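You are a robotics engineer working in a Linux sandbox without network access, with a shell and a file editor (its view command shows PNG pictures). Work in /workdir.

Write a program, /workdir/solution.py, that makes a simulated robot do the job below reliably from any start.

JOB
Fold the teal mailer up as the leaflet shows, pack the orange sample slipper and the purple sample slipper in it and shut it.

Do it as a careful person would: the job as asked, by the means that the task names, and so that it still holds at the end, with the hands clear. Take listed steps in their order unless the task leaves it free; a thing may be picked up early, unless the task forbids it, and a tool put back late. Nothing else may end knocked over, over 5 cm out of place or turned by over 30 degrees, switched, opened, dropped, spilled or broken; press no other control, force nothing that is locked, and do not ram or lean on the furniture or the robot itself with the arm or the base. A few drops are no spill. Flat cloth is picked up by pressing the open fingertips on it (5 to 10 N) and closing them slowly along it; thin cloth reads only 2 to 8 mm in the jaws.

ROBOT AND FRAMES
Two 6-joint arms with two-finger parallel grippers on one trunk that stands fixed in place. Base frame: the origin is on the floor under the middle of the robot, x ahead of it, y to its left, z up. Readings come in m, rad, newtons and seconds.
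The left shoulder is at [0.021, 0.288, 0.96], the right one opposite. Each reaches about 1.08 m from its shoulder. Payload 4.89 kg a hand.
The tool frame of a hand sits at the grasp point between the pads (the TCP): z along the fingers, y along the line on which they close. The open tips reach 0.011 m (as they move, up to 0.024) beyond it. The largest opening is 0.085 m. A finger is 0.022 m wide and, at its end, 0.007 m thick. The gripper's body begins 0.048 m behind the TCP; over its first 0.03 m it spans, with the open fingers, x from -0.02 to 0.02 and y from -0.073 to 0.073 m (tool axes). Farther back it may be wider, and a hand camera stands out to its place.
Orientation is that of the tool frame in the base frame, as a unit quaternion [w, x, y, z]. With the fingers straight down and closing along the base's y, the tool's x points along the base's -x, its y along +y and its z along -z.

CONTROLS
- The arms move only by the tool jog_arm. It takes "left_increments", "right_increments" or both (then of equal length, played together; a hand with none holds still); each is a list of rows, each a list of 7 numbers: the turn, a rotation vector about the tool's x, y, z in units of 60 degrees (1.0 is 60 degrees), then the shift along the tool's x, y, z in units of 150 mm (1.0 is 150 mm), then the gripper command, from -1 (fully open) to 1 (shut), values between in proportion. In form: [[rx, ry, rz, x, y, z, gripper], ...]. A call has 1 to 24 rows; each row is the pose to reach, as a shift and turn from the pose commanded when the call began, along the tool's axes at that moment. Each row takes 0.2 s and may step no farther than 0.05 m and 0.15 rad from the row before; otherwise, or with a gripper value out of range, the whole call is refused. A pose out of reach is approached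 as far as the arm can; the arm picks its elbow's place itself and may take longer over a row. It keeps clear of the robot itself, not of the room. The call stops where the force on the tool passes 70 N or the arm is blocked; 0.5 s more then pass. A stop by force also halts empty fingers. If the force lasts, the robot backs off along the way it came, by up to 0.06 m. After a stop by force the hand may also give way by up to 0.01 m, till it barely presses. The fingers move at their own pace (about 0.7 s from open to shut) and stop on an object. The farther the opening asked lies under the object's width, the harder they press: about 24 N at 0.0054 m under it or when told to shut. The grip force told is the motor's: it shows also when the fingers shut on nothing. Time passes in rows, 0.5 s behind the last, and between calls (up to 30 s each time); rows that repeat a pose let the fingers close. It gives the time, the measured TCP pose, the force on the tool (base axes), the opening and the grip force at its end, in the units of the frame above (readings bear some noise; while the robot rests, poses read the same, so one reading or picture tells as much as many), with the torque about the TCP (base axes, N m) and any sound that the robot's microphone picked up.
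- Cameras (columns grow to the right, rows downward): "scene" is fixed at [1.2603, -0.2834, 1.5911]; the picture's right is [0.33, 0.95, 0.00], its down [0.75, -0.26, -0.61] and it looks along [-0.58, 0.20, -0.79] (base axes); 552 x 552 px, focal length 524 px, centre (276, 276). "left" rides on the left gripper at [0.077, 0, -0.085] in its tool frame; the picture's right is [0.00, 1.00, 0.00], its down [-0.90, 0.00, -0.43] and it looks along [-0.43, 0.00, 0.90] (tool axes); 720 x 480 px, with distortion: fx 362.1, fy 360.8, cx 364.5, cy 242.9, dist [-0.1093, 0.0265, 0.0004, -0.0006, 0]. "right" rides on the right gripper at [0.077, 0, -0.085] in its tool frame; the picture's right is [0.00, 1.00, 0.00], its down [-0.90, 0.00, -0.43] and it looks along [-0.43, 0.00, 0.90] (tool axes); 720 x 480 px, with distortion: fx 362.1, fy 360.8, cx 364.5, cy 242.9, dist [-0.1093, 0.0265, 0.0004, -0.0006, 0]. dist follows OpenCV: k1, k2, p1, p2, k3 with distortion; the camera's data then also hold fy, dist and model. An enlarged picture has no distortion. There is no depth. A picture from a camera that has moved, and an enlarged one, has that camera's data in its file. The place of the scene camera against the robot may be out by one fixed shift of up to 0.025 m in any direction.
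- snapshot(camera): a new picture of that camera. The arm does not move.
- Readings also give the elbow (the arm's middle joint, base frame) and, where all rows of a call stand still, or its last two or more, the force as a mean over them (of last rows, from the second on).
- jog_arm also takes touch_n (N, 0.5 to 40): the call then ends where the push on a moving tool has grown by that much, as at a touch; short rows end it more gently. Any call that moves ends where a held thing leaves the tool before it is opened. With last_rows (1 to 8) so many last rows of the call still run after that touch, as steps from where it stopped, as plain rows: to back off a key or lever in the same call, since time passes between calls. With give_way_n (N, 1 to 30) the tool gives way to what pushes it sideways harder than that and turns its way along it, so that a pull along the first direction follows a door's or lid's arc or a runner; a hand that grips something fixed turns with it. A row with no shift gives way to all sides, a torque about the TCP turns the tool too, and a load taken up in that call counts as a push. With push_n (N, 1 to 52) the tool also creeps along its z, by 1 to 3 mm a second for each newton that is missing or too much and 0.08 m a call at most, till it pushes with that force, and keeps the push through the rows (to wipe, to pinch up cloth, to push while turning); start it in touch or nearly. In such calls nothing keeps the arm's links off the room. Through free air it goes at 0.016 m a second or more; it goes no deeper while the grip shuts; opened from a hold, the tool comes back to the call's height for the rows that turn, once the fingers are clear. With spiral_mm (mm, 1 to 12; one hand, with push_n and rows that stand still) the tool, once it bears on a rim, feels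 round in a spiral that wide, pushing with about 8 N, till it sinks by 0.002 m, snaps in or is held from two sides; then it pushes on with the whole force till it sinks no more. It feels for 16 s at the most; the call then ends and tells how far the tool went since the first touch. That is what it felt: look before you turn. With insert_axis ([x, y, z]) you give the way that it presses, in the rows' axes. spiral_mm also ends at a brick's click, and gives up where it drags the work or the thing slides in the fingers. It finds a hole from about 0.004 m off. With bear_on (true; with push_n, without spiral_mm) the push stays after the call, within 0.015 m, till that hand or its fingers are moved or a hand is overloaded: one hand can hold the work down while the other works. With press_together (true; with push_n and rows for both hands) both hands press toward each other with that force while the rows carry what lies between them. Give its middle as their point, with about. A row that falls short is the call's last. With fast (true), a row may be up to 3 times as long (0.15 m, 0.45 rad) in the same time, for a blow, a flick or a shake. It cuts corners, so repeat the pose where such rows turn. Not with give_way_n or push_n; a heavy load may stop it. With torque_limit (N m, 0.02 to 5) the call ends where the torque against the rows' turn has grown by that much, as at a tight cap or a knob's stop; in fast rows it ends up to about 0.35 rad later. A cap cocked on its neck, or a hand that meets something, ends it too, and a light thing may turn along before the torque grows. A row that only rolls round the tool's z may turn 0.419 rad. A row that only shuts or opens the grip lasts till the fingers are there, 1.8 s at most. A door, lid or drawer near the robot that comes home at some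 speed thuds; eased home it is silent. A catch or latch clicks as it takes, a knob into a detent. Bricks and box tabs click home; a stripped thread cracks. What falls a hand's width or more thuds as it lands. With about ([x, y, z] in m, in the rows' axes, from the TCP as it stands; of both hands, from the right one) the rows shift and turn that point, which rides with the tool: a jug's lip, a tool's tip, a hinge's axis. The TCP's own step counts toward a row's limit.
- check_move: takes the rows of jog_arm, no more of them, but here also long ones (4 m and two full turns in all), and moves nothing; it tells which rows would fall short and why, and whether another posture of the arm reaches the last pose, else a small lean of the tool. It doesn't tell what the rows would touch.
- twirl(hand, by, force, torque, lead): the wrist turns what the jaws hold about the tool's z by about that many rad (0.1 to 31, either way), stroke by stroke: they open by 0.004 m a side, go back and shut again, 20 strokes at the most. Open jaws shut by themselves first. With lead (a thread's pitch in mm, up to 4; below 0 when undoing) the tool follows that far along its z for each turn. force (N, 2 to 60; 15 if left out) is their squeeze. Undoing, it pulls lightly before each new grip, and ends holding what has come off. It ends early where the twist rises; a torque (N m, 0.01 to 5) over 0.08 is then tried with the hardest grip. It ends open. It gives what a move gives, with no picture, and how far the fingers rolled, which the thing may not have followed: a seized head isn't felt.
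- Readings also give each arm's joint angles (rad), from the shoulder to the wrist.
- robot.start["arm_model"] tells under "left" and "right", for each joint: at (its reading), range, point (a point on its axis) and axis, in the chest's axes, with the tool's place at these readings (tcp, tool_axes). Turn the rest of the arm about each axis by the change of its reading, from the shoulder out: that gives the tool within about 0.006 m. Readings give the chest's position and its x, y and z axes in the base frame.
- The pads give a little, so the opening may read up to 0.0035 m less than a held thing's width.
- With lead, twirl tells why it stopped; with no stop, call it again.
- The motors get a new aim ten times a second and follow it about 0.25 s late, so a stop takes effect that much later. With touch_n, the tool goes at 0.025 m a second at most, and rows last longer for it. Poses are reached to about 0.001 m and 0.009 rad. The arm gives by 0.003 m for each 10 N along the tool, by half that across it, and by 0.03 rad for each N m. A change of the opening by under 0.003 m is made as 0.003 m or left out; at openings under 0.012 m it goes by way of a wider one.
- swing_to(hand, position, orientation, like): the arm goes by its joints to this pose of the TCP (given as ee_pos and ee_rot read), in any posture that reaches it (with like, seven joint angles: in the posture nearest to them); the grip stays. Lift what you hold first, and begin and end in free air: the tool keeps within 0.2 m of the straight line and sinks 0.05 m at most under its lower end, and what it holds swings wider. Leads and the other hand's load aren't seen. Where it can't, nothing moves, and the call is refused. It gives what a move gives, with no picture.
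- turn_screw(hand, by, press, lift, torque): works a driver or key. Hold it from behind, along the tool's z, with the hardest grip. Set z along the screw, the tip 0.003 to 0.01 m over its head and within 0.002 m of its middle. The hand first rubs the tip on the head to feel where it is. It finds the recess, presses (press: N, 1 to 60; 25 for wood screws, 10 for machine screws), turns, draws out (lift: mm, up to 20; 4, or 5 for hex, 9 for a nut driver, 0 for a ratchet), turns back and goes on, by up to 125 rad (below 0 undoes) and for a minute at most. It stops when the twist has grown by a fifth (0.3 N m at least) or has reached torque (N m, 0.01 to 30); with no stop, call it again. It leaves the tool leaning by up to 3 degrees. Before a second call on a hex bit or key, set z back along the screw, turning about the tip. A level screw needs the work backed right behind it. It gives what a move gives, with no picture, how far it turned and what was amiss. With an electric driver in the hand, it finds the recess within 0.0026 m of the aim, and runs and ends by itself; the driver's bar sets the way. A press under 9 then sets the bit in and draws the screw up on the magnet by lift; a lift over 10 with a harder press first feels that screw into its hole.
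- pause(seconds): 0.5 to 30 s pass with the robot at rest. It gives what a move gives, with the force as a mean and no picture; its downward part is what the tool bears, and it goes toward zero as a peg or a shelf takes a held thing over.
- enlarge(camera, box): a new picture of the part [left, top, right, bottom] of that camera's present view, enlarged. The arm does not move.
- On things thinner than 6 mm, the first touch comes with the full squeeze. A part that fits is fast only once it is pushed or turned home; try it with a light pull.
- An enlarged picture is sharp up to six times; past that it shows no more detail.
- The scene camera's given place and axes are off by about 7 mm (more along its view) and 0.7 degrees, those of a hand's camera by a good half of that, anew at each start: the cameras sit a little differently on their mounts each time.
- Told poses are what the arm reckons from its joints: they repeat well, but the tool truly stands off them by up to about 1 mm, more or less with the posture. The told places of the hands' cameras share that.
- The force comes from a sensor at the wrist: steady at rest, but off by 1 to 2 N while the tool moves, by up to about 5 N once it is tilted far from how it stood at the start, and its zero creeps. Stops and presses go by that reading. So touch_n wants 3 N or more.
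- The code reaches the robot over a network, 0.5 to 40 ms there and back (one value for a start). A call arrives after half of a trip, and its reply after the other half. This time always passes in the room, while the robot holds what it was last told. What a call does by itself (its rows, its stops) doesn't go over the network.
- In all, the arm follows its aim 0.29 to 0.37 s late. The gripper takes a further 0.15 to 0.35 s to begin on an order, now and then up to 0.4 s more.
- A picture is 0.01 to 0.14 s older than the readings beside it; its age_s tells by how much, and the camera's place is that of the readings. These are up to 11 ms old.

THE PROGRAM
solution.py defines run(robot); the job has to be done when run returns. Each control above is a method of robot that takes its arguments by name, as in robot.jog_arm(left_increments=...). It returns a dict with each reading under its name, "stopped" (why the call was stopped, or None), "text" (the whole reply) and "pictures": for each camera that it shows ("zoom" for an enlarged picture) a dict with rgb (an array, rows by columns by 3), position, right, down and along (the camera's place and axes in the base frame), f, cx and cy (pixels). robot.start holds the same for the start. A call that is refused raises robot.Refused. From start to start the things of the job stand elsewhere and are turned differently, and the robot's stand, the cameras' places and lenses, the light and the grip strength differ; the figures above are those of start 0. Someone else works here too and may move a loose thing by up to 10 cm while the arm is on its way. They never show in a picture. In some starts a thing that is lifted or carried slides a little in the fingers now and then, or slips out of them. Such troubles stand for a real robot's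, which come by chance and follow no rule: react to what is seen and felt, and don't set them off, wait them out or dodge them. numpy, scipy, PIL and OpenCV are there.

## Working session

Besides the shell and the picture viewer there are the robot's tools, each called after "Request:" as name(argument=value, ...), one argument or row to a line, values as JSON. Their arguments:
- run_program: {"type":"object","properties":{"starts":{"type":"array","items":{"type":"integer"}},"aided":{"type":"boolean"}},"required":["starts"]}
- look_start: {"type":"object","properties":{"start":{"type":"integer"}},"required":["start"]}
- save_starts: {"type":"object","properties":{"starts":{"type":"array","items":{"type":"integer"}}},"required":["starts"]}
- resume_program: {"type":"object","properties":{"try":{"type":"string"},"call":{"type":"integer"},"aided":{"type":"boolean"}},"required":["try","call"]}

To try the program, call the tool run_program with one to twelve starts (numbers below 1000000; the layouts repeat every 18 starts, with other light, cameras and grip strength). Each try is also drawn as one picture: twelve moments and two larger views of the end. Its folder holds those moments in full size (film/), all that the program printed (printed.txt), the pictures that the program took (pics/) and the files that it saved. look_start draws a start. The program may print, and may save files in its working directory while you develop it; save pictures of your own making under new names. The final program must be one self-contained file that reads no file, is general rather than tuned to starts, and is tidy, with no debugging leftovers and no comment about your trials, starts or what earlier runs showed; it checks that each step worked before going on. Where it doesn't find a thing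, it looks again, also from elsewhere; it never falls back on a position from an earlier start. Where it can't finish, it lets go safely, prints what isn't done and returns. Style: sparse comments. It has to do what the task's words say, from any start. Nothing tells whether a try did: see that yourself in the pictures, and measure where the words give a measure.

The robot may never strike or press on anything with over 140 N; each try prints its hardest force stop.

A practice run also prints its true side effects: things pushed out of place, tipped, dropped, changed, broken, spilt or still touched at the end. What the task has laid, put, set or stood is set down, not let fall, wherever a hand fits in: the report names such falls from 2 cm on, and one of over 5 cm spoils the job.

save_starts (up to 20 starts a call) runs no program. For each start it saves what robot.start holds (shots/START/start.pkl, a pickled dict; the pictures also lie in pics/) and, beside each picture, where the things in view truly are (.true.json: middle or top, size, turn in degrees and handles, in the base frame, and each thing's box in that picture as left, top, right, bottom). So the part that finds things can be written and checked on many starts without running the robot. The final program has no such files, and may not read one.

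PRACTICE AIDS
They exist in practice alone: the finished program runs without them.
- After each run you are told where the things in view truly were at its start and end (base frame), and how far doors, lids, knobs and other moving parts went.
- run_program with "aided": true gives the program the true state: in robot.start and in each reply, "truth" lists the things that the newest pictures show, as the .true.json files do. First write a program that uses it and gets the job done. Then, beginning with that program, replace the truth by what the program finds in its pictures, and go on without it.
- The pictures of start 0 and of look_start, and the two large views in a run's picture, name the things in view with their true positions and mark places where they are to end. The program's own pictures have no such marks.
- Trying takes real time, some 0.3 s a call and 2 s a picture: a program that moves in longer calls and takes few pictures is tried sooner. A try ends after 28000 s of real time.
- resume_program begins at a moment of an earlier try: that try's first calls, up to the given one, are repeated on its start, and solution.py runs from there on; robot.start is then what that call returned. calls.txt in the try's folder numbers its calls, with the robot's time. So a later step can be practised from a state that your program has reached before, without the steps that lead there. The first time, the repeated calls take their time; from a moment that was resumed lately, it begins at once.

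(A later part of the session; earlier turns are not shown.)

```bash
cd /workdir && cat src/a_geometry.py src/b_motion.py
```

```text
"""Folds the teal mailer, packs both slippers in it and shuts it. Lengths are in mm, angles in degrees."""
import copy

import cv2
import numpy as np
from scipy.spatial.distance import cdist
from scipy.spatial.transform import Rotation

UP = np.array([0.0, 0.0, 1.0])
HANDS = ("left", "right")
OTHER = {"left": "right", "right": "left"}
SIGN = {"left": -1, "right": 1}
SLIPPERS = ("orange", "purple")


class Trouble(Exception):
    """A step did not go as it should."""


def sin(a):
    return np.sin(np.radians(a))


def cos(a):
    return np.cos(np.radians(a))


def bearing(v):
    return np.degrees(np.arctan2(v[1], v[0]))


def wrap(a, period=360):
    return (a + period / 2) % period - period / 2


def length(v):
    return np.linalg.norm(v, axis=-1)


def unit(v):
    return v / np.maximum(length(v), 1e-9)[..., None]


def heading(a):
    return np.array([cos(a), sin(a), 0.0])


def turn(axis, a):
    return Rotation.from_rotvec(np.radians(a) * np.asarray(axis, float)).as_matrix()


def frame(origin, axes=np.eye(3)):
    T = np.eye(4)
    T[:3, :3], T[:3, 3] = axes, origin
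    return T


def apply(T, points):
    return np.asarray(points, float) @ T[:3, :3].T + T[:3, 3]


def placed(x, y, z, yaw):
    return frame([x, y, z], turn(UP, yaw))


def yaw_of(T):
    return bearing(T[:, 0])


def grid(*axes):
    return np.stack(np.meshgrid(*axes, indexing="ij"), -1)


# The mailer's own frame: x along its long side, y towards the lid, z up from the table.
CARD = 3.0
HALF_X, HALF_Y = 100.5, 67.6
WALL, EAR_X, WING_X, TUCK_Y = 64.7, 97.3, 89.5, 264.0
LID_Y = HALF_Y + WALL
SIDE, STRIP, INNER = 65.1, 6.9, 62.2


def blank():
    """Each panel of the flat blank: its parent, a point on its crease, the way it extends, its outline."""
    def band(x, y0, y1):
        return [(-x, y0), (x, y0), (x, y1), (-x, y1)]

    corner = [(61.3 + 22 * cos(a), 300 + 22 * sin(a)) for a in (0, 30, 60, 90)]
    tuck = [(83.3, TUCK_Y)] + corner
    panels = {
        "base": (None, None, None, band(HALF_X, -HALF_Y, HALF_Y)),
        "front": ("base", (0, -HALF_Y), 270, band(EAR_X, -LID_Y, -HALF_Y)),
        "back": ("base", (0, HALF_Y), 90, band(EAR_X, HALF_Y, LID_Y)),
        "lid": ("back", (0, LID_Y), 90, band(WING_X, LID_Y, TUCK_Y)),
        "tuck": ("lid", (0, TUCK_Y), 90, tuck + [(-x, y) for x, y in tuck[::-1]]),
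    }
    ear = [(EAR_X, 70.5), (157, 70.5), (160.5, 74), (160.5, 114.5), (134, 128), (EAR_X, 130.5)]
    wing = [(WING_X, 135.5), (100, 137.5), (112, 146), (122, 156), (133, 171), (144, 191), (144, 237.5),
            (WING_X, 256.5)]
    a, b, c = HALF_X + SIDE, HALF_X + SIDE + STRIP, HALF_X + SIDE + STRIP + INNER
    for sx, s in ((1, "right"), (-1, "left")):
        for name, parent, crease, outline in (
                ("front ear", "front", EAR_X, [(x, -y) for x, y in ear]),
                ("back ear", "back", EAR_X, ear),
                ("wing", "lid", WING_X, wing),
                ("wall", "base", HALF_X, [(HALF_X, -69), (a, -69), (a, 69), (HALF_X, 69)]),
                ("strip", s + " wall", a, [(a, -64.7), (b, -64.7), (b, 64.7), (a, 64.7)]),
                ("inner", s + " strip", b, [(b, -64.5), (c, -61.5), (c, 61.5), (b, 64.5)])):
            panels[f"{s} {name}"] = (parent, (sx * crease, 0), 90 - 90 * sx, [(sx * x, y) for x, y in outline])
    for name, (parent, crease, out, outline) in panels.items():
        outline = np.array(outline, float)
        if cv2.contourArea(outline.astype(np.float32), True) < 0:
            outline = outline[::-1]
        panels[name] = (parent, crease, out, outline)
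    return panels


PANELS = blank()


def panel_frames(folds):
    """Where each panel of the flat blank goes when the creases stand at these angles."""
    frames = {}
    for name, (parent, crease, out, _) in PANELS.items():
        if parent is None:
            frames[name] = np.eye(4)
            continue
        R, pivot = turn(heading(out - 90), folds.get(name, 0)), np.r_[crease, CARD / 2]
        frames[name] = frames[parent] @ frame(pivot - R @ pivot, R)
    return frames


def outside(outline, xy):
    """How far points lie outside a convex, anticlockwise outline."""
    edge = np.roll(outline, -1, 0) - outline
    normal = unit(np.c_[edge[:, 1], -edge[:, 0]])
    return (xy @ normal.T - (normal * outline).sum(1)).max(-1)


def card_distance(points, frames, skip=()):
    nearest = np.full(points.shape[:-1], np.inf)
    for name, T in frames.items():
        if name not in skip:
            p = (points - T[:3, 3]) @ T[:3, :3]
            along, across = outside(PANELS[name][3], p[..., :2]), np.abs(p[..., 2] - CARD / 2) - CARD / 2
            nearest = np.minimum(nearest, np.hypot(np.maximum(along, 0), np.maximum(across, 0)))
    return nearest


def card_outline(folds):
    """Points along the edges of all panels."""
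    edges = {name: np.linspace(outline, np.roll(outline, 1, 0), 2, endpoint=False).reshape(-1, 2)
             for name, (*_, outline) in PANELS.items()}
    return np.vstack([apply(T, np.c_[edges[name], np.zeros(len(edges[name]))])
                      for name, T in panel_frames(folds).items()])


# A hand's pose is six numbers and the opening: the fingertips' middle, the lean of the hand's
# body from upright along x and y, and the bearing of its camera side.
def pose(tip, camera, lean=0, towards=0, width=0):
    return np.r_[tip, lean * cos(towards), lean * sin(towards), camera, width]


def moved(p, shift=(0, 0, 0), width=None):
    p = np.array(p, float)
    p[..., :3] += shift
    if width is not None:
        p[..., 6] = width
    return p


def carried(T, p):
    """The same poses with the frame T, which stands level, applied to them."""
    p = np.array(p, float)
    p[..., :3] = apply(T, p[..., :3])
    p[..., 3:5] = p[..., 3:5] @ T[:2, :2].T
    p[..., 5] += yaw_of(T)
    return p


def tool_axes(p):
    p = np.asarray(p, float)
    c, s, o = cos(p[..., 5]), sin(p[..., 5]), np.zeros(p.shape[:-1])
    upright = np.stack([np.stack([c, s, o], -1), np.stack([s, -c, o], -1), np.stack([o, o, o - 1], -1)], -1)
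    lean = np.radians(np.stack([-p[..., 4], p[..., 3], o], -1))
    return Rotation.from_rotvec(lean.reshape(-1, 3)).as_matrix().reshape(upright.shape) @ upright


def pose_from_axes(tip, R, width):
    up = -R[:, 2]
    lean, towards = np.degrees(np.arctan2(np.hypot(*up[:2]), up[2])), bearing(up)
    return pose(tip, bearing(turn(heading(towards + 90), -lean) @ R[:, 0]), lean, towards, width)


def finger_length(width):
    """How far the fingertips reach beyond the TCP; they swing forward as they close."""
    return np.sqrt(57.5 ** 2 - (width / 2 - 5.7) ** 2) - 33


def tcp_of(p):
    R = tool_axes(p)
    return p[..., :3] - R[..., 2] * finger_length(p[..., 6])[..., None], R


def resample(path, step=8.0, degrees=4.0):
    path = np.asarray(path, float)
    out = [path[:1]]
    for a, b in zip(path[:-1], path[1:]):
        n = int(np.ceil(max(length(b[:3] - a[:3]) / step, length(b[3:6] - a[3:6]) / degrees, 1)))
        out.append(a + (b - a) * (np.arange(1, n + 1) / n)[:, None])
    return np.concatenate(out)


def hand_spheres(width):
    """Balls that cover a hand, in its tool frame: x, y, z, radius."""
    y, z, shut = width / 2, finger_length(width), 1 - width / 85
    knuckle = np.array([0, 62 - 7 * shut, -87 + 24 * shut, 10])
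    elbow = np.array([0, y + 24, z - 51, 10])
    half = [elbow, knuckle, (elbow + knuckle) / 2, (0, 40, -80, 12)]
    for x in (-1, 1):
        half += [(7 * x, y + 3, z - 4, 4.3), (6 * x, y + 3.5, z - 11, 5.3), (4 * x, y + 6, z - 21, 8),
                 (4 * x, y + 6, z - 32, 8), (11 * x, y + 7, z - 44, 9), (11 * x, (y + 20) / 2, z / 2 - 61, 9)]
    half = np.array(half, float)
    body = [(0, 0, -96, 34), (0, 0, -122, 42), (0, 0, -150, 43), (0, 0, -178, 43), (0, 0, -208, 43),
            (0, 0, -242, 46), (0, 0, -270, 46), (80, 0, -100, 25), (52, 0, -112, 14), (-43, 0, -91, 19),
            (-43, 0, -112, 19)]
    return np.concatenate([half, half * [1, -1, 1, 1], body])


class Arm:
    """Closed-form kinematics of one arm, elbow up."""

    def __init__(self, model, chest):
        p = np.array(model["point"]) * 1000
        across = np.array(model["axis"][1])
        self.base = chest + p[0]
        self.shoulder_side, self.elbow_side, self.wrist_side = (p[[1, 3, 5]] - p[0]) @ across
        flat = p - np.outer((p - p[0]) @ across, across)
        self.upper, self.fore = length(flat[3] - flat[1]), length(flat[4] - flat[3])
        self.link = np.array(model["axis"][5]) @ (p[6] - p[5]) * np.sign(model["axis"][0][2]) * -1
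        self.hand = (np.array(model["tcp"]) * 1000 - p[5]) @ np.array(model["tool_axes"][2])
        self.load = np.zeros((0, 4))

    def solve(self, p):
        """The reach to spare, the wrist's roll and the balls that cover arm and hand at these poses."""
        p = np.atleast_2d(p)
        tcp, R = tcp_of(p)
        wrist = tcp - self.hand * R[..., 2]
        d = wrist - self.base
        a = np.arctan2(d[:, 1], d[:, 0]) - np.arcsin(np.clip(self.wrist_side / length(d[:, :2]), -1, 1))
        ahead, across = np.c_[np.cos(a), np.sin(a), 0 * a], np.c_[-np.sin(a), np.cos(a), 0 * a]
        link = unit(np.cross(R[..., 2], across))
        corner = wrist - self.link * link
        f, h = ((corner - self.base) * ahead).sum(1), corner[:, 2] - self.base[2]
        span = np.hypot(f, h)
        spare = np.minimum(self.upper + self.fore - span, span - 165)
        rise = np.arctan2(h, f) + np.arccos(np.clip(
            (self.upper ** 2 + span ** 2 - self.fore ** 2) / (2 * self.upper * span), -1, 1))
        elbow = self.base + self.upper * (ahead * np.cos(rise)[:, None] + UP * np.sin(rise)[:, None])
        roll = np.degrees(np.arctan2((link * R[..., 1]).sum(1), -(link * R[..., 0]).sum(1)))
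        shoulder, inner = across * self.shoulder_side, across * self.elbow_side
        end = corner - across * (self.wrist_side - self.elbow_side)
        links = [(self.base + shoulder * 1.1, elbow + shoulder * 1.1, 6, 62), (elbow + inner, end, 8, 52),
                 (end - shoulder * 0.1, corner, 3, 47), (corner - 15 * link, wrist, 3, 47)]
        balls = [np.c_[u + (v - u) * t, np.full(len(p), r)] for u, v, n, r in links for t in np.linspace(0, 1, n)]
        widths, index = np.unique(np.round(p[:, 6] / 3) * 3, return_inverse=True)
        hand = np.array([np.vstack([hand_spheres(min(w, 85)), self.load]) for w in widths])[index]
        hand[..., :3] = tcp[:, None] + hand[..., :3] @ R.transpose(0, 2, 1)
        return spare, roll, np.concatenate([hand, np.stack(balls, 1)], 1)
from a_geometry import *


SLIPPER_HALF = np.array([69.5, 27.5])
LEAFLET_WIDTH, LEAFLET_HEIGHT, LEAFLET_SLOPE = 420.0, 265.0, 62.0
TABLE_WIDTH = 770.0


def slipper_gap(T, points):
    p = np.abs((points - T[:3, 3]) @ T[:3, :3] - [0, 0, 21]) - [*SLIPPER_HALF - 12, 9]
    return length(p.clip(0)) - 12


def gap_between(balls, others):
    balls, others = balls.reshape(-1, 4), others.reshape(-1, 4)
    return (cdist(balls[:, :3], others[:, :3]) - others[:, 3] - balls[:, 3:]).min()


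class World:
    """What is known of the table and the things on it. The leaflet's frame lies under its front edge."""

    def __init__(self):
        self.box, self.folds = np.eye(4), dict.fromkeys(PANELS, 0.0)
        self.leaflet, self.corner, self.slippers = None, None, {}

    @property
    def table(self):
        return self.box[2, 3]

    def room_distance(self, points):
        p = apply(np.linalg.inv(self.leaflet), points)
        face = p[..., 2] * cos(LEAFLET_SLOPE) - p[..., 1] * sin(LEAFLET_SLOPE)
        leaflet = np.hypot(np.maximum(np.maximum(face, p[..., 2] - LEAFLET_HEIGHT), -p[..., 1]).clip(0),
                           (np.abs(p[..., 0]) - LEAFLET_WIDTH / 2).clip(0))
        wall = TABLE_WIDTH + 20 - apply(np.linalg.inv(self.corner), points)[..., 1]
        beam = np.hypot((points[..., 0] - 180).clip(0), (points[..., 2] - 810).clip(0))
        post = length(points[..., :2] - [20, 0]) - 35
        return np.minimum.reduce([leaflet, wall, beam, post])

    def slipper_distance(self, points, skip=()):
        return np.minimum.reduce([np.full(points.shape[:-1], 1e3)] + [
            slipper_gap(T, points) for name, T in self.slippers.items() if name not in skip])

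    def things_distance(self, points, folds=None, skip=()):
        nearest = np.minimum(points[..., 2] - self.table, self.slipper_distance(points, skip))
        local = apply(np.linalg.inv(self.box), points)
        near = length(local - [0, 40, 0]) < 400
        if "box" not in skip:
            nearest[near] = np.minimum(nearest[near], card_distance(local[near], panel_frames(folds or self.folds), skip))
        return nearest

    def support(self, points):
        """How far points lie inside the table's free edges."""
        return apply(np.linalg.inv(self.corner), points)[..., :2].min(-1)


class Motion:
    """Moves the hands. Poses are given in the base frame."""

    def __init__(self, robot):
        self.robot, self.reading, self.world = robot, robot.start, World()
        chest = np.array(robot.start["chest position"]) * 1000
        self.arms = {h: Arm(robot.start["arm_model"][h], chest) for h in HANDS}
        self.aim = {h: self.measured(h) for h in HANDS}
        self.random = np.random.default_rng(0)

    def call(self, name, **arguments):
        reply = getattr(self.robot, name)(**arguments)
        if "left_ee_pos" in reply:
            self.reading = reply
        return reply

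    def tool(self, h):
        w, x, y, z = self.reading[h + "_ee_rot"]
        return frame(np.array(self.reading[h + "_ee_pos"]) * 1000, Rotation.from_quat([x, y, z, w]).as_matrix())

    def width(self, h):
        return float(np.clip(self.reading[h + "_width"] * 1000, 0, 85))

    def measured(self, h):
        T, width = self.tool(h), self.width(h)
        return pose_from_axes(T[:3, 3] + T[:3, 2] * finger_length(width), T[:3, :3], width)

    def force(self, h):
        return np.array(self.reading.get(h + "_mean force", self.reading[h + "_ft_force"]))

    def rows(self, paths, step, degrees):
        """Cuts the hands' paths, which have as many poses each, into rows of like timing."""
        full = {}
        for h, path in paths.items():
            full[h] = np.vstack([self.aim[h], path])
            full[h][:, 5] = np.unwrap(full[h][:, 5], period=360)
        counts = 1
        for path in full.values():
            shift, turned = np.diff(tcp_of(path)[0], axis=0), np.diff(path[:, 3:6], axis=0)
            angle = length(turned[:, :2]) + np.abs(turned[:, 2])
            counts = np.maximum(counts, np.ceil(np.maximum(length(shift) / step, angle / degrees) - 1e-6))
        return {h: np.concatenate([a + (b - a) * (np.arange(1, n + 1) / n)[:, None]
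                                   for a, b, n in zip(path[:-1], path[1:], counts)]) for h, path in full.items()}

    def play(self, paths, step=40, degrees=7.5, rest=0, loose=False):
        """Runs the paths. With loose, card that slides out from between the fingers is no reason to stop."""
        rows = {h: np.vstack([r] + [r[-1]] * rest) for h, r in self.rows(paths, step, degrees).items()}
        for first in range(0, len(rows[next(iter(rows))]), 24):
            increments = {}
            for h in rows:
                part = rows[h][first:first + 24]
                (tcp, R), (tcp0, R0) = tcp_of(part), tcp_of(self.aim[h])
                increments[h + "_increments"] = np.c_[
                    Rotation.from_matrix(R0.T @ R).as_rotvec() / (np.pi / 3), (tcp - tcp0) @ R0 / 150,
                    np.clip(1 - 2 * part[:, 6] / 85, -1, 1)].tolist()
                self.aim[h] = part[-1]
            reply = self.call("jog_arm", **increments)
            if reply["stopped"] or "out of reach" in reply["text"]:
                wanted = dict(self.aim)
                for h in HANDS:
                    self.adopt(h)
                if loose and "left the tool" in str(reply["stopped"]):
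                    return self.play({h: rows[h][-1:] if h in rows else wanted[h][None] for h in HANDS}, step, degrees, rest)
                raise Trouble(f"a move was stopped ({reply['stopped'] or 'out of reach'})")

    def adopt(self, h):
        """Takes the place where the hand stands for the one that it was sent to."""
        p, width = self.measured(h), self.aim[h][6]
        self.aim[h] = moved(p, tool_axes(p)[:, 2] * (finger_length(width) - finger_length(p[6])), width)

    def go(self, h, *path, **options):
        self.play({h: np.vstack(path)}, **options)

    def shift(self, h, by=(0, 0, 0), width=None, **options):
        self.go(h, moved(self.aim[h], by, width), **options)

    def clearance(self, h, path, other=None, folds=None, skip=(), blunt=False):
        """For each pose: the least room left round the arm, in mm; negative if it cannot be taken."""
        spare, roll, balls = self.arms[h].solve(path)
        centres, radii = balls[..., :3], balls[..., 3]
        theirs = self.arms[OTHER[h]].solve(self.aim[OTHER[h]] if other is None else other)[2][0]
        arms = (cdist(centres.reshape(-1, 3), theirs[:, :3]) - theirs[:, 3]).min(1).reshape(radii.shape)
        room = self.world.room_distance(centres) - radii
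        things = self.world.things_distance(centres, folds, skip) - radii
        if blunt:
            things[radii < 8.5] += 15
        return np.minimum.reduce([room.min(1) - 10, things.min(1), (arms - radii).min(1) - 10, spare,
                                  (171 - np.abs(roll)) * 3])

    def ease(self, h, path, skip=()):
        """Like clearance, but without regard to the mailer and the other arm."""
        spare, roll, balls = self.arms[h].solve(path)
        centres = balls[..., :3]
        room = np.minimum(self.world.room_distance(centres) - 15, self.world.slipper_distance(centres, skip))
        return np.minimum.reduce([(room - balls[..., 3]).min(1), spare - 8, (166 - np.abs(roll)) * 3])

    def route(self, h, goal, skip=(), margin=22):
        """Finds a way through free air: back out, cross over at some height, and go in."""
        start = self.aim[h]
        ends = self.clearance(h, np.vstack([start, goal]), skip=skip)
        if ends[1] < -6:
            raise Trouble(f"the {h} hand has no room at its goal")

        def legs(p, height, along_tool, out):
            way = -tool_axes(p)[:, 2] if along_tool else UP
            rise = max(self.world.table + height - p[2], 0)
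            first = moved(p, way * min(rise / way[2], out))
            return [first, moved(first, UP * max(self.world.table + height - first[2], 0))]

        def candidates():
            for height in (0, 45, 100, 160, 230, 300):
                for a, b in ((0, 0), (1, 1), (0, 1), (1, 0))[:4 if height else 1]:
                    yield legs(start, height, a, 90), legs(goal, height, b, 90), None
            for _ in range(150):
                height, a, b = self.random.uniform(20, 330), *self.random.integers(0, 2, 2)
                first, last = (legs(p, height, k, self.random.uniform(20, 150)) for p, k in ((start, a), (goal, b)))
                for leg in (first, last):
                    leg[1] = moved(leg[1], np.r_[self.random.normal(0, 50, 2), 0])
                yield first, last, np.r_[self.random.normal(0, 80, 2), self.random.uniform(0, 60)]

        best, near = (-np.inf, None), wrap(goal[5] - start[5])
        for first, last, detour in candidates():
            for turned in (near, near - 360 * np.sign(near)):
                tail = np.vstack([last[::-1], goal])
                tail[:, 5] = start[5] + turned
                middle = (first[1] + tail[0]) / 2
                if detour is not None:
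                    middle = moved(middle, detour) * [1, 1, 1, 0.3, 0.3, 1, 1]
                way = np.vstack([start, *first, middle, tail])
                dense = resample(way, 12, 6)
                if np.abs(self.arms[h].solve(dense)[1]).max() > 174:
                    continue
                gone = np.r_[0, np.cumsum(length(np.diff(dense[:, :6], axis=0)))]
                need = np.minimum(margin, np.minimum(ends[0] + 0.15 * gone, ends[1] + 0.15 * (gone[-1] - gone)) - 3)
                score = (self.clearance(h, dense, skip=skip) - need).min()
                if score > best[0]:
                    best = score, way
                break
            if best[0] >= 0:
                break
        if best[0] < -margin / 2:
            raise Trouble(f"no free way for the {h} hand")
        way = best[1]
        return resample(way[np.r_[True, length(np.diff(way, axis=0)) > 1e-6]], 1e9, 90)

    def travel(self, h, goal, skip=()):
        self.go(h, self.route(h, goal, skip))
        if length(tcp_of(self.measured(h))[0] - tcp_of(self.aim[h])[0]) > 3:
            self.adopt(h)
            self.go(h, goal, step=10)
```

```bash
cd /workdir && cat src/c_paths.py src/d_views.py src/f_sight.py
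```

```text
from b_motion import *


# The hands' paths, in the mailer's frame, for its right side; the left side's are their mirror images.
def mirrored(path, sx):
    path = np.array(path, float)
    if sx < 0:
        path[..., [0, 3]] *= -1
        path[..., 5] = 180 - path[..., 5]
    return path


def tip_radius(p, way):
    """How far the shut fingertips stand out from their middle in this direction."""
    R = tool_axes(p)
    return 11 * abs(way @ R[:, 0]) + 4.5 * abs(way @ R[:, 1])


def against(point, way, p):
    """The pose p, moved so that its fingertips touch a face at this point from the side that way points to."""
    return moved(p, point + way * tip_radius(p, way) - p[:3])


class Edge:
    """A flap's free edge, where a finger can take it along by friction. It may be slanted to the crease."""

    def __init__(self, panel, crease, out, reach, slant=0):
        self.panel, self.pivot, self.reach, self.slant = panel, np.r_[crease, 0.0], reach, slant
        self.out, self.normal = heading(out), heading(out + slant)

    def state(self, folds):
        """The edge's angle over the table and its distance, seen from the crease."""
        middle = self.pivot + UP * CARD / 2
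        d = apply(panel_frames(folds)[self.panel], middle + self.out * self.reach) - middle
        return bearing([d @ self.out, d[2]]), np.hypot(d @ self.out, d[2])

    def finger(self, angle, reach=None):
        reach = self.reach if reach is None else reach
        tip = self.pivot + reach * (self.out * cos(angle) + UP * sin(angle)) + self.normal * (11 + 1.5 * sin(angle))
        return pose(tip, bearing(self.normal), 0.6 * self.slant * min(angle / 45, 1), bearing(self.out) + 90)

    def path(self, top):
        return np.array([self.finger(0, self.reach + 9)] + [self.finger(a) for a in np.linspace(0, top, 4)])


def front_edge(sx):
    return Edge("front", (sx * 25, -HALF_Y), 270, WALL)


def back_edge(sx):
    return Edge(HANDS[sx > 0] + " wing", (sx * 124, HALF_Y), 90, 244.5 - HALF_Y, -sx * 19)


def side_edge(sx):
    return Edge(HANDS[sx > 0] + " inner", (sx * HALF_X, -12), 90 - 90 * sx, SIDE + STRIP + INNER)


def sweep_path(crease, out, reaches, laps, angles, leans, camera=None):
    """Pushes a flap over from behind, with the fingers lapping its free edge."""
    o, path = heading(out), []
    for a, lean, reach, lap in np.broadcast(angles, leans, reaches, laps):
        along, behind = o * cos(a) + UP * sin(a), o * sin(a) - UP * cos(a)
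        touch = reach * along - lap * (o * sin(lean) + UP * cos(lean) if a < 90 - lean else along)
        tip = np.r_[crease, CARD / 2] + CARD / 2 * behind + touch + 11 * (o * cos(lean) - UP * sin(lean))
        path.append(pose(tip, out if camera is None else camera, lean, out))


def front_path(angles):
    return sweep_path((30, -HALF_Y), 270, WALL, np.interp(angles, [10, 25], [6, 13]), angles,
                      np.interp(angles, [65, 125], [14, 10]))


def back_path(angles):
    """Pushes the lid up by its end, then slides down it to fold the back wall itself."""
    return sweep_path((15, HALF_Y), 90, np.interp(angles, [110, 135], [254.4, 70]), 20, angles,
                      np.interp(angles, [60, 110], [0, 15]))


def upright_path():
    return sweep_path((50, HALF_Y), 90, 254.4, 20, np.arange(60, 98, 6.0), 0, 270)


def ear_path(sy):
    """Swings an ear in and on flat against its wall. Behind the lid the hand leans round the wing."""
    stance = np.array([(-68, 20, 25, 335), (-51, 20, 25, 335), (-17, 26, 10, 340), (0, 31, 0, 335),
                       (34, 30, -19, 330), (68, 20, -20, 330), (119, 6, -15, 310), (172, 5, -25, 310)]
                      if sy > 0 else [(-68, 5, -3, 270), (0, 7, -3, 270), (90, 10, -6, 270), (172, 5, 8, 270)])
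    path = []
    for e in np.linspace(-68, 172, 20):
        along, behind = heading(-sy * e), heading(sy * (90 - e))
        point = [EAR_X, sy * HALF_Y, 23] + along * np.interp(e, [0, 60], [50, 45]) + behind * CARD / 2
        hand = [np.interp(e, stance[:, 0], column) for column in stance.T[1:]]
        path.append(against(point, behind, np.r_[0, 0, 0, hand, 0]))


def roll_path():
    """One open hand raises the side wall and rolls it over; the outer finger keeps the wall upright."""
    def inner_finger(x, z, width=56, lean=0):
        return pose([x + width / 2 * cos(lean), 0, z - width / 2 * sin(lean)], 270, lean, 0, width)

    path = [inner_finger(HALF_X + 12 + 134 * cos(a), 134 * sin(a) - 18.5) for a in np.arange(25, 91, 8.0)]
    path += [inner_finger(100 - 48 * cos(a) + 6 * sin(a), 70 + 48 * sin(a), width, lean) for a, width, lean in (
        (75, 62, 6), (60, 70, 14), (45, 78, 24), (33, 78, 33), (24, 59, 35), (12, 57, 28), (0, 56, 20))]
    path += [inner_finger(*p) for p in ((50, 60, 56, 12), (52, 46, 54, 4), (56, 32, 50), (61, 15, 45))]


def wing_path():
    """Swings a wing in and on flat against the lid, pushing near the lid's crease so that the lid hardly gives."""
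    stance = np.array([(-25, 5, 15, 260, 0), (0, 10, 20, 260, 0), (20, 15, 15, 255, 9), (40, 20, 10, 245, 8),
                       (70, 30, 0, 235, 3), (100, 33, -14, 235, 0), (130, 28, -20, 255, -5), (155, 20, -18, 260, -8),
                       (174, 15, -20, 260, -13)])
    path = []
    for w in np.linspace(-25, 174, 20):
        *hand, lid = [np.interp(w, stance[:, 0], column) for column in stance.T[1:]]
        T = panel_frames({"back": 90, "lid": lid, "right wing": w})["right wing"]
        path.append(against(apply(T, [WING_X + 33, LID_Y + 37, 0]), -T[:3, 2], np.r_[0, 0, 0, hand, 0]))


def tuck_path(lid):
    """Buckles the tuck flap forward by pressing on its edge, then pushes it on by its face."""
    path = []
    for lid, tuck, squeeze in ((lid, 0, -8), (lid, 0, 3), (lid + 5, 5, 4), (6, 12, 5), (8, 25, 4), (10, 45, 2),
                               (12, 65, 1), (14, 77, 0), (20, 86, 0), (27, 95, 0), (33, 104, 0), (38, 110, 0)):
        T = panel_frames({"back": 90, "lid": lid, "tuck": tuck})["tuck"]
        p = pose([0, 0, 0], 270)
        path.append(moved(p, apply(T, [0, 322, 0]) + [0, 3, -squeeze] if lid + tuck < 90 else
                          apply(T, [0, 308, 0]) - [0, 11, 0]))


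def shutting_path(camera):
    """With one finger on the lid and one on the tuck flap, leads the flap in behind the front wall."""
    path, width, lean = [], 42, 30
    for lid, tuck in ((12, 45), (18, 55), (24, 68), (30, 82), (40, 96), (50, 108), (58, 114), (64, 114), (68, 113),
                      (72, 110)):
        T = panel_frames({"back": 90, "lid": lid, "tuck": tuck})["tuck"]
        reach = min(width * cos(lid - lean) / sin(tuck) - 1.5, 40)
        front = apply(T, [0, TUCK_Y + reach, 0])
        path.append(pose(front + width / 2 * np.array([0, cos(lean), sin(lean)]), camera, lean, 270, width))
    for lid, width, lean in ((73, 60, 22), (76, 75, 10), (82, 80, 0), (90, 80, 0)):
        rear = apply(panel_frames({"back": 90, "lid": lid})["lid"], [0, TUCK_Y - 33, 0])
        path.append(pose(rear - width / 2 * np.array([0, cos(lean), sin(lean)]), camera, lean, 270, width))


WALL_TOP = pose([-35, -HALF_Y, 67.7], 270, 20, 180)
BACKSTOP = pose([0, 74.1, 35], 180, 38, 90)
LID_TOP = pose([0, -55, 68], 270)


def slipper_grips():
    """Ways to take a slipper, in its own frame with x towards the toe, and how much speaks against each."""
    grips = []
    for lean in range(-60, 61, 10):
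        for twist in (0, -20, 20):
            cost = abs(lean) / 10 + abs(twist) / 4
            for camera in (90, 270):
                strap = np.r_[0, 0, 18 + 9 * abs(sin(lean)), 8, lean, camera, 76 if twist else 64]
                grips.append(np.r_[carried(placed(29, 0, 0, twist), strap), cost])
                sole = np.r_[0, 0, 3 + 11 * abs(sin(lean)), lean, 0, camera - 90, 82]
                grips += [np.r_[carried(placed(x, 0, 0, twist), sole), cost + 3 + abs(x) / 25] for x in (-48, -15, 48)]
    return np.array(grips)[:, :7], np.array(grips)[:, 7]
from c_paths import *


class Camera:
    """What has been learnt about one camera: its colour cast and how it truly sits on its mount."""

    def __init__(self, picture):
        logs = np.log(cv2.blur(picture["rgb"].astype(np.float32), (3, 3)) + 8)
        chroma = np.diff(logs, axis=2)
        self.cast = np.median(chroma[(logs[..., 1] >= np.median(logs)) & (length(chroma) < 0.3)], 0)
        self.fix = np.eye(4)


class View:
    """One picture, split into layers that tell how teal, orange, purple and light each pixel is."""

    def __init__(self, picture, camera, mount, robot_balls):
        self.camera, self.mount = camera, mount
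        self.told = frame(np.array(picture["position"]) * 1000,
                          np.c_[picture["right"], picture["down"], picture["along"]])
        self.focal = np.array([picture["f"], picture.get("fy", picture["f"])])
        self.centre = np.array([picture["cx"], picture["cy"]]) - 0.5
        self.dist = np.array(picture.get("dist", np.zeros(5)), float)
        logs = np.log(cv2.GaussianBlur(picture["rgb"].astype(np.float32), (0, 0), 0.6) + 8)
        green, blue = np.moveaxis(np.diff(logs, axis=2) - camera.cast, 2, 0)
        self.layers = {"teal": np.clip((green - (np.abs(blue) - 0.1).clip(0)) / 0.6, 0, 1),
                       "orange": np.clip(np.minimum(-green, -blue) / 0.35, 0, 1),
                       "purple": np.clip(np.minimum(-green / 0.12, (blue + 0.3 * green) / 0.28), 0, 1),
                       "light": logs.mean(2), "clear": self.unblocked(logs.shape[:2], robot_balls)}

    @property
    def pose(self):
        return self.mount @ self.camera.fix @ np.linalg.inv(self.mount) @ self.told

    def rays(self, pixels):
        plain = ((pixels - self.centre) / self.focal).reshape(-1, 1, 2)
        xy = cv2.undistortPoints(plain, np.eye(3), self.dist)[:, 0]
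        return unit(np.c_[xy, np.ones(len(xy))]) @ self.pose[:3, :3].T

    def unblocked(self, shape, balls):
        pixels = np.stack(np.meshgrid(np.arange(1.5, shape[1], 4), np.arange(1.5, shape[0], 4)), -1)
        towards, radii = balls[:, :3] - self.pose[:3, 3], balls[:, 3] * 1.1 + 2
        apart = length(towards) > radii + 15
        limit = np.sqrt(length(towards[apart]) ** 2 - radii[apart] ** 2)
        free = (self.rays(pixels) @ towards[apart].T < limit).all(1).reshape(pixels.shape[:2])
        return cv2.resize(free.astype(np.float32), shape[::-1])

    def without(self, shapes):
        """The same view with these flat, convex shapes left out."""
        view = copy.copy(self)
        view.layers = {**self.layers, "clear": self.layers["clear"].copy()}
        for corners in shapes:
            pixels = self.project(np.linspace(corners, np.roll(corners, 1, 0), 12).reshape(-1, 3))
            pixels = pixels[np.abs(pixels).max(1) < 5000].astype(np.int32)
            if len(pixels) > 2:
                cv2.fillConvexPoly(view.layers["clear"], cv2.convexHull(pixels), 0)
        return view

    def project(self, points):
        T = self.pose
        p = (points - T[:3, 3]) @ T[:3, :3]
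        x, y = np.moveaxis(p[..., :2] / np.maximum(p[..., 2:], 1e-3), -1, 0).clip(-30, 30)
        k1, k2, p1, p2, k3 = self.dist
        r = np.minimum(x * x + y * y, 2.5)
        gain = 1 + r * (k1 + r * (k2 + r * k3)) + 2 * (p1 * y + p2 * x)
        return self.centre + self.focal * np.stack([x * gain + p2 * r, y * gain + p1 * r], -1)

    def read(self, layer, pixels):
        flat = pixels.reshape(-1, 2).astype(np.float32)
        padded = np.vstack([flat, np.zeros((1024 - len(flat) % 1024, 2), np.float32)]).reshape(-1, 1024, 2)
        values = cv2.remap(self.layers[layer], padded, None, cv2.INTER_LINEAR)
        return values.ravel()[:len(flat)].reshape(pixels.shape[:-1])

    def sees(self, pixels):
        return self.read("clear", pixels) > 0.99

    def sample(self, layer, points):
        pixels = self.project(points)
        return self.read(layer, pixels), self.sees(pixels)


def search(views, marks, level, yaws, step=7.0):
    """The upright pose in which these marks (x, y, z, weight) best meet the teal in the pictures, and how well."""
    plane = grid(np.arange(0, 1500, step), np.arange(-1100, 1100, step), [level])[:, :, 0]
    maps, best = {}, (-np.inf, None)
    for z in np.unique(marks[:, 2]):
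        teal, seen = np.array([view.sample("teal", plane + UP * z) for view in views]).transpose(1, 0, 2, 3)
        maps[z] = ((teal * seen).sum(0) / seen.sum(0).clip(1)).astype(np.float32)
    half = int(length(marks[:, :2]).max() / step) + 1
    for yaw in yaws:
        cells, score = np.round(marks[:, :2] @ turn(UP, yaw)[:2, :2].T / step).astype(int) + half, 0
        for z, layer in maps.items():
            kernel = np.zeros((2 * half + 1, 2 * half + 1), np.float32)
            np.add.at(kernel, tuple(cells[marks[:, 2] == z].T), marks[marks[:, 2] == z, 3])
            score = score + cv2.filter2D(layer, -1, kernel, borderType=cv2.BORDER_CONSTANT)
        if score.max() > best[0]:
            best = score.max(), placed(*plane.reshape(-1, 3)[score.argmax()], yaw)
    return best[1], best[0] / marks[:, 3].clip(0).sum()


def find_blank(views, level):
    points = grid(np.arange(-270, 271, 6.0), np.arange(-170, 360, 6.0), [CARD]).reshape(-1, 3)
    distance = card_distance(points, panel_frames({}))
    return search(views, np.c_[points, np.where(distance < 2, 1, -1)][distance < 35], level, range(0, 360, 4))


def find_leaflet(views, box):
    """The leaflet is known by its three rows of three teal drawings."""
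    rims = [outline[:, None] + 25 * grid((-1, 1), (-1, 1)).reshape(4, 2) for *_, outline in PANELS.values()]
    card = [apply(box, np.c_[rim.reshape(-1, 2), np.zeros(rim.size // 2)]) for rim in rims]
    views, level, marks = [view.without(card) for view in views], box[2, 3], []
    for up, weights in ((55, (0.7, 1, 1)), (138, (0.4, 0.4, 0.4)), (222, (1, 0.4, 0.4))):
        for middle, weight in zip((-134, 0, 134), weights):
            marks += [(middle + x, up + t, weight) for x in (-36, -18, 0, 18, 36) for t in (-14, 14)]
            marks += [(middle + x, up + t, -weight) for x, t in ((-66, -14), (66, -14), (-66, 14), (66, 14),
                                                                 (-20, -47), (20, -47))]
    x, up, weight = np.array(marks).T
    return search(views, np.c_[x, up * cos(LEAFLET_SLOPE), up * sin(LEAFLET_SLOPE), weight], level, range(-90, 60, 3))


def leaflet_face(leaflet):
    return apply(leaflet, [(x, t * cos(LEAFLET_SLOPE), t * sin(LEAFLET_SLOPE))
                           for x, t in ((-215, 5), (215, 5), (215, 300), (-215, 300))])


def find_table(views, leaflet):
    """The table's near right corner, with x along its long edge: two lines at which the brightness steps."""
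    def contrast(T, along, across):
        points, total, count = apply(T, grid(across, along, [0])[:, :, 0][..., [1, 0, 2]]), 0, 0
        for view in views:
            pixels = view.project(points)
            light = view.read("light", pixels)
            plain = view.sees(pixels) & (view.read("teal", pixels) < 0.3) & (view.read("orange", pixels) < 0.6)
            both = plain[2:] & plain[:-2]
            total, count = total + (np.abs(light[2:] - light[:-2]).clip(0, 0.3) * both).sum(1), count + both.sum(1)
        return total / (count + 25)

    best, across = (-1,), np.arange(-680, -400, 4.0)
    for yaw in np.arange(-15, 15.1, 0.75):
        score = contrast(leaflet @ placed(0, 0, 0, yaw), np.arange(-330, 450, 10.0), across)
        best = max(best, (score.max(), yaw, across[1:-1][score.argmax()]))
    edge, across = leaflet @ placed(0, 0, 0, best[1]) @ placed(0, best[2], 0, 0), np.arange(-620, -230, 4.0)
    score = contrast(edge @ placed(0, 0, 0, -90), np.arange(-700, -10, 10.0), across)
    peaks = np.flatnonzero((score >= 0.7 * score.max()) & (score >= np.roll(score, 1)) & (score >= np.roll(score, -1)))
    return edge @ placed(across[1:-1][peaks[-1]], 0, 0, 0), min(best[0], score.max())
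from d_views import *


class Sight(Motion):
    """Keeps the world up to date from pictures."""

    def __init__(self, robot):
        super().__init__(robot)
        self.cameras = {name: Camera(picture) for name, picture in robot.start["pictures"].items()}

    def eye_at(self, place, camera, lean):
        """The open hand with its camera at this place, leaning to the camera's side."""
        p = pose([0, 0, 0], camera, lean, camera, 85)
        return moved(p, place - tool_axes(p) @ [77, 0, -85 - finger_length(85)])

    def vantage(self, h):
        """Where a hand rests while it is not needed: out of the way and with the mailer in view."""
        target = apply(self.world.box, [0, 20, 60])
        away = bearing(self.arms[h].base - target)
        poses = np.array([
            self.eye_at(target + far * (heading(a) * cos(rise) + UP * sin(rise)), a, 78 - rise)
            for far in (470, 420) for rise in (50, 58, 66) for a in away + SIGN[h] * np.array([15, 0, 30, -15])])
        return poses[np.argmax(np.minimum(self.ease(h, poses), 20))]

    def withdraw(self, h):
        goal = self.vantage(h)
        if length(goal[:3] - self.aim[h][:3]) > 20 or abs(wrap(goal[5] - self.aim[h][5])) > 10:
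            self.give_room(h, goal)
            self.travel(h, goal)

    def give_room(self, h, path):
        """Takes the other hand, which must be idle, further off if it is in this one's way."""
        g, balls = OTHER[h], self.arms[h].solve(path)[2]
        if gap_between(self.arms[g].solve(self.aim[g])[2], balls) > 25:
            return
        poses = np.array([pose([x, -SIGN[g] * y, self.world.table + z], 180, width=85)
                          for z in (340, 460) for y in (330, 430, 540) for x in (400, 300)])
        room = np.minimum(self.ease(g, poses) * 3, [gap_between(b, balls) for b in self.arms[g].solve(poses)[2]])
        self.travel(g, poses[np.argmax(np.minimum(room, 50))])

    def withdraw_both(self):
        for h in sorted(HANDS, key=lambda h: -self.aim[h][2]):
            self.withdraw(h)

    def view(self, camera, around=None):
        """A new picture; with points given, one enlarged round them."""
        if around is None:
            picture = self.call("snapshot", camera=camera)["pictures"][camera]
        else:
            pixels, size = self.scene.project(around), np.array(self.scene.layers["teal"].shape[::-1])
            half = min(np.ptp(pixels, axis=0).max() / 2 + 25, size.min() / 2)
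            middle = np.clip((pixels.min(0) + pixels.max(0)) / 2, half, size - half)
            box = np.r_[middle - half, middle + half].astype(int).tolist()
            picture = self.call("enlarge", camera=camera, box=box)["pictures"]["zoom"]
        balls = np.vstack([self.arms[h].solve(self.measured(h))[2][0] for h in HANDS])
        return View(picture, self.cameras[camera], self.tool(camera) if camera in HANDS else np.eye(4), balls)

    def overview(self):
        """Raises both hands well over the things on the table and takes a picture with each camera."""
        high = self.arms["left"].base[2] + 220
        self.play({h: [np.r_[self.aim[h][:2], high, self.aim[h][3:]], pose([400, -SIGN[h] * 230, high], 180, 8, 180, 85)]
                   for h in HANDS}, rest=1)
        self.scene = self.view("scene")
        return [self.scene] + [self.view(h) for h in HANDS]

    def round_trip(self):
        """Pictures of the flat blank from all sides, with each wrist turned a different way every time."""
        target, views = apply(self.world.box, [0, 70, 0]), []
        for h in HANDS:
            away = bearing(self.arms[h].base - target)
            for turned in (-80, 80):
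                poses = np.array([self.eye_at(target + UP * 470 + heading(away) * back + heading(a) * 110, a, 0)
                                  for back in range(40, 401, 60) for a in away + turned * np.array([1, 0.7])])
                room = self.ease(h, poses)
                if room.max() > 15:
                    goal = poses[np.argmax(room > 15)]
                    self.give_room(h, goal)
                    self.travel(h, goal)
                    views.append(self.view(h))
            self.withdraw(h)
        return views + self.views()

    def views(self):
        self.withdraw_both()
        return [self.view(h) for h in HANDS] + [self.view("scene", apply(self.world.box, card_outline(self.world.folds)))]
```

```bash
cd /workdir && cat src/g_steps.py
```

```text
from f_sight import *


SWAYS = ({"front": 94, "back": 98}, {"front": 82, "back": 82})


def inside(sx):
    return [(sx * x, y) for x in (0, 20, 40) for y in (-25, -10, 5)]


def side_work():
    return np.vstack([side_edge(1).path(70), roll_path()])


class Folding(Sight):
    """The folds. The hand h works on the mailer's side of the same name while the other one holds it."""

    def on(self, path, h="right"):
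        return carried(self.world.box, mirrored(path, SIGN[h]))

    def felt(self, h, zero):
        return (self.force(h) - zero) @ self.world.box[:3, :3]

    def nudge(self, h, by, width=None, **options):
        self.shift(h, self.world.box[:3, :3] @ by, width, **options)

    def expect(self, h, **folds):
        self.world.folds.update({f"{h} {name}".replace("_", " "): angle for name, angle in folds.items()})

    def best_hold(self, h, spots, work, states):
        """The pose for holding the card down that leaves most room, also to the other hand on its path."""
        leans = [(0, 0)] + [(lean, towards) for lean in (12, 22, 32) for towards in range(0, 360, 45)]
        poses = np.array([pose([x, y, 0], camera, *lean) for x, y in spots for camera in range(0, 360, 45)
                          for lean in leans])
        poses[:, 2] = CARD + np.abs(tool_axes(poses)[:, 2, :2]) @ [11, 4.5]
        room = np.minimum(22.0, self.world.support(self.on(poses)[:, :3]) - 15)
        for state in states:
            k = room > 0
            if k.any():
                room[k] = np.minimum(room[k], self.clearance(
                    h, self.on(poses[k]), None, {**self.world.folds, **state}, ("base",), True))
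        theirs = self.arms[OTHER[h]].solve(resample(work, 30, 20))[2].reshape(-1, 4)
        theirs, best = theirs[theirs[:, 3] > 8.5], (-np.inf, poses[0])
        room -= length(poses[:, 3:5]) / 10
        for i in np.argsort(-room):
            if room[i] <= max(best[0], -5):
                break
            gap = gap_between(self.arms[h].solve(self.on(poses[i]))[2], theirs) - 5
            best = max(best, (min(room[i], gap), poses[i]), key=lambda found: found[0])
        return best[1], best[0]

    def hold(self, h, spots, force, work, states=({},)):
        p, room = self.best_hold(h, spots, work, states)
        if room < -3:
            raise Trouble("no room to hold the mailer down")
        self.press(h, self.on(p), force)

    def press(self, h, p, force):
        """Presses on the card with the shut fingertips, without pushing it sideways."""
        self.travel(h, moved(p, UP * 8))
        zero = self.force(h)
        self.nudge(h, -UP * (8.5 + force / 4), step=6)
        for _ in range(5):
            f = self.felt(h, zero)
            if length(f[:2]) < 2.5 and abs(f[2] - force) < 0.1 * force + 1:
                return
            self.nudge(h, np.r_[f[:2] / 3, np.clip((f[2] - force) / 2.1, -9, 9)], step=6)
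        if abs(self.felt(h, zero)[2] - force) > 0.3 * force:
            raise Trouble("the card is not held down")

    def let_go(self, h):
        p = self.aim[h].copy()
        p[:3] = self.measured(h)[:3]
        self.go(h, moved(p, UP * 2), moved(p, UP * 12), step=8)

    def bite(self, h, touch, normal, force):
        """Feels for the table beside a card's edge, then creeps against the edge until it presses with this force."""
        self.travel(h, moved(touch, normal * 7 + UP * 9))
        zero = self.force(h)
        self.shift(h, -UP * 11, step=5, rest=1)
        self.shift(h, UP * max(self.force(h)[2] - zero[2] - 1.5, 0) / 2.6 - normal * 3.5, step=4, rest=1)
        sliding, f = self.force(h), 0
        while f < force:
            if (touch - self.aim[h])[:3] @ normal > 4 + force / 1.5:
                raise Trouble("the card's edge is not where it was seen")
            self.shift(h, -normal * np.clip((force - f) / 2.5, 1, 1.5 if f < 2 else 3))
            f = (self.force(h) - sliding) @ normal
        return zero

    def lift_edge(self, h, edge, force, top, bowing=0):
        """Carries a flap's free edge up by friction, pressing it towards its crease all the way."""
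        last, reach = edge.state(self.world.folds)
        if last < 2:
            last, reach = 0, edge.reach
        touch = edge.finger(last, reach)
        zero = self.bite(h, self.on(touch), self.world.box[:3, :3] @ edge.normal, force - 1)
        offset = apply(np.linalg.inv(self.world.box), self.aim[h][:3]) - touch[:3]
        reach, offset = reach + offset @ edge.out, offset - edge.out * (offset @ edge.out)
        for a in [a for a in (3, 7, 11, 15, 20, 25, 31, 38, 46, 55, 65, 75, 85) if last + 2 < a <= top]:
            f, before = self.felt(h, zero), reach
            if f @ edge.normal < 0.2 * force * cos(last):
                raise Trouble("the flap slipped off the finger")
            wanted = min(force, np.interp(last, [20, 45], [force, 7]))
            reach -= np.clip((wanted - f @ (edge.normal * cos(last) + UP * sin(last))) / 2.8, -0.6, 1.5)
            reach -= bowing * (a - last) * np.interp(a, [0, 20, 46, 60], [0, 1, 1, 0])
            way = np.linspace((last, before), (a, reach), int(np.ceil((a - last) / 5)) + 1)[1:]
            self.go(h, self.on([moved(edge.finger(*w), offset) for w in way]), step=6)
            last = a
        return reach

    def overfold(self, h, path, first):
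        """Folds a wall right over, as far as it goes, so that it springs back to upright."""
        self.travel(h, self.on(path([first]), h)[0])
        zero = self.force(h)
        self.go(h, self.on(path(np.arange(first, 156, 5.0)), h), step=18, rest=1)
        for a in range(160, 191, 5):
            self.go(h, self.on(path([a]), h), step=4)
            if self.felt(h, zero)[2] > 27:
                break
        self.go(h, self.on(path(np.arange(a, 60, -5.0)), h), step=25)

    def drag(self, h, finger, goal):
        """Slides the flat blank along under one fingertip."""
        self.give_room(h, resample([self.on(finger), carried(goal, finger)], 50))
        self.press(h, self.on(finger), 33)
        self.shift(h, (goal - self.world.box)[:3, 3], step=15, rest=1)
        self.world.box = goal
        self.let_go(h)

    def fold_front(self, h):
        edge = front_edge(SIGN[h])
        work = np.vstack([self.on(edge.path(55)), self.on(front_path(np.arange(20, 181, 20.0)), h)])
        self.hold(OTHER[h], [(x, y) for x in (-15, 15) for y in (22, 34)], 44, work, ({}, {"front": 160}))
        if self.world.folds["front"] < 17:
            self.lift_edge(h, edge, 13.5, 55)
            self.nudge(h, edge.out * 45, step=20)
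            self.world.folds["front"] = 22
        self.overfold(h, front_path, min(self.world.folds["front"] - 6, 55))
        self.nudge(h, [0, -20, 20])
        self.world.folds["front"] = 88
        for side in HANDS:
            self.expect(side, front_ear=-41)
        self.let_go(OTHER[h])

    def carry(self, h, grip, stops):
        """Takes the mailer by its front wall and slides it through these places."""
        path = [carried(B, grip) for B in stops]
        self.give_room(h, path)
        self.travel(h, self.on(moved(grip, [0, -45 * cos(self.world.folds["front"]), 0], 45)))
        self.go(h, self.on(grip), rest=4)
        self.go(h, path, step=15, degrees=4, rest=1)
        self.world.box = stops[-1]
        self.shift(h, width=40, rest=3)
        self.shift(h, UP * 50)

    def lift_back(self, h):
        edge = back_edge(SIGN[h])
        self.hold(OTHER[h], [(SIGN[h] * x, y) for x in (25, 45) for y in (-15, 0)], 34, self.on(edge.path(85)),
                  ({}, {"back": 85, "lid": 12}))
        self.lift_edge(h, edge, 4.5, 85, 0.1)
        self.go(h, self.on([moved(edge.finger(a), -UP * 12) for a in range(80, 29, -5)]), step=20)
        self.nudge(h, edge.normal * 25)
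        self.world.folds["back"] = 40
        self.let_go(OTHER[h])

    def fold_back(self, h):
        first = min(self.world.folds["back"] + self.world.folds["lid"] - 6, 70)
        states = [{"back": a, "left back ear": e, "right back ear": e} for a, e in ((90, 0), (120, 0), (140, -20), (160, -75))]
        self.hold(OTHER[h], [(-SIGN[h] * x, y) for x in (145, 158) for y in (-25, -10)], 35,
                  self.on(back_path(np.arange(first, 181, 15.0)), h), states)
        self.overfold(h, back_path, first)
        self.nudge(h, UP * 40)
        self.world.folds.update(back=92, front=85)
        for side in HANDS:
            self.expect(side, back_ear=-41)
        self.let_go(OTHER[h])

    def fold_ears(self, h):
        self.hold(OTHER[h], inside(-SIGN[h]), 22, self.on(np.vstack([ear_path(1), ear_path(-1)]), h), SWAYS)
        for name, sy in ((h + " back ear", 1), (h + " front ear", -1)):
            if self.world.folds[name] < 80:
                path = self.on(ear_path(sy), h)
                self.travel(h, path[0])
                self.go(h, path, step=15, rest=2)
                self.go(h, path[:-8:-1], moved(path[-8], UP * 45), step=20)
                self.world.folds[name] = 88
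        self.let_go(OTHER[h])

    def stand_walls(self, h):
        """Eases the front and back walls in as far as their creases will let them stay."""
        front, back = self.on([pose([50, y, 45], 270) for y in (-110, -75)], h), self.on(upright_path(), h)
        self.give_room(h, np.vstack([front, back]))
        self.travel(h, front[0])
        self.go(h, front, front[0], step=12)
        self.travel(h, back[0])
        self.go(h, back, step=20, rest=2)
        self.go(h, moved(back[-3], UP * 20), moved(back[-3], UP * 50))
        self.world.folds.update(front=90, back=92)

    def raise_side(self, h):
        r = self.lift_edge(h, side_edge(SIGN[h]), 5, 46, 0.11)
        path = self.on([pose([HALF_X + 11 + r * cos(a) + 1.5 * sin(a), np.interp(a, [55, 70], [-12, -32]),
                              r * sin(a) - np.interp(a, [46, 65], [0, 16])], 0) for a in np.arange(50, 76, 5.0)], h)
        self.go(h, path, step=12, rest=2)
        self.go(h, path[::-1], step=20)
        self.nudge(h, [SIGN[h] * 50, 0, 0])
        self.expect(h, wall=27, strip=6, inner=2)

    def roll_side(self, h):
        """Rolls the inner wall over and down, and rocks the pinched walls until the tabs find their slots."""
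        def pinch(width, lean, asked=0):
            return self.on(pose([102 - width / 2, 0, 14 + width / 2 * sin(lean)], 270, lean, 0, asked), h)

        path = self.on(roll_path(), h)
        self.travel(h, path[0])
        self.nudge(OTHER[h], UP * 7)
        self.go(h, path[:-4], step=15)
        self.go(h, path[-4:], step=8, loose=True)
        self.go(h, pinch(29, 0, 29), rest=1, loose=True)
        self.go(h, pinch(27, 0), rest=3, loose=True)
        for lean in (9, 0, 6, -1, 4, 0):
            self.go(h, pinch(max(self.width(h) - 3, 11), lean), degrees=3, rest=1, loose=True)
        for width in (14, 17, 30):
            self.shift(h, width=width, rest=2, loose=True)
        self.nudge(h, UP * 55)

    def fold_side(self, h):
        self.hold(OTHER[h], inside(-SIGN[h]), 30, self.on(side_work(), h), SWAYS)
        if side_edge(SIGN[h]).state(self.world.folds)[0] < 22:
            self.raise_side(h)
        self.roll_side(h)
        self.expect(h, wall=90, strip=90, inner=90)
        ridge = self.on(pose([97, 0, 68], 270), h)
        self.go(h, moved(ridge, UP * 12), rest=3)
        self.go(h, moved(ridge, -UP * 8), step=6, rest=1)
        self.go(h, moved(ridge, UP * 12))
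        self.let_go(OTHER[h])

    def fold_wing(self, h):
        self.press(OTHER[h], self.on(WALL_TOP, h), 28)
        path = self.on(wing_path(), h)
        self.travel(h, path[0])
        self.go(h, path, step=12, rest=2)
        self.go(h, path[:-9:-1], step=20)
        self.nudge(h, [SIGN[h] * 30, -10, 20])
        self.expect(h, wing=90)
        self.let_go(OTHER[h])

    def back_up(self, h):
        """Stands the other hand behind the back wall, so that the mailer cannot slide away."""
        self.travel(OTHER[h], self.on(moved(BACKSTOP, [0, 8, 0]), h))
        self.go(OTHER[h], self.on(BACKSTOP, h))

    def fold_tuck(self, h):
        self.back_up(h)
        path = self.on(tuck_path(self.world.folds["lid"] + self.world.folds["back"] - 90), h)
        self.travel(h, path[0])
        self.go(h, path[1:], step=8, rest=1)
        self.go(h, path[:4:-1], moved(path[5], UP * 40), step=15)
        self.world.folds.update(lid=15, tuck=55)

    def shut_lid(self, h):
        if self.world.folds["tuck"] < 35:
            self.fold_tuck(h)
        else:
            self.back_up(h)
        path = self.on(shutting_path(0), h)
        self.travel(h, moved(path[0], UP * 10), ("lid", "tuck"))
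        for p in path:
            self.go(h, p, step=8, loose=True)
        self.nudge(h, -UP * 9, step=4)
        self.nudge(h, UP * 30, width=0)
        self.world.folds.update(lid=90, tuck=90)
        self.go(h, self.on(moved(LID_TOP, UP * 30)))
        self.go(h, self.on([moved(LID_TOP, UP * z) for z in (4, -7)]), step=6, rest=1)
        self.nudge(h, UP * 60)
        self.nudge(OTHER[h], [0, 15, 10])
```

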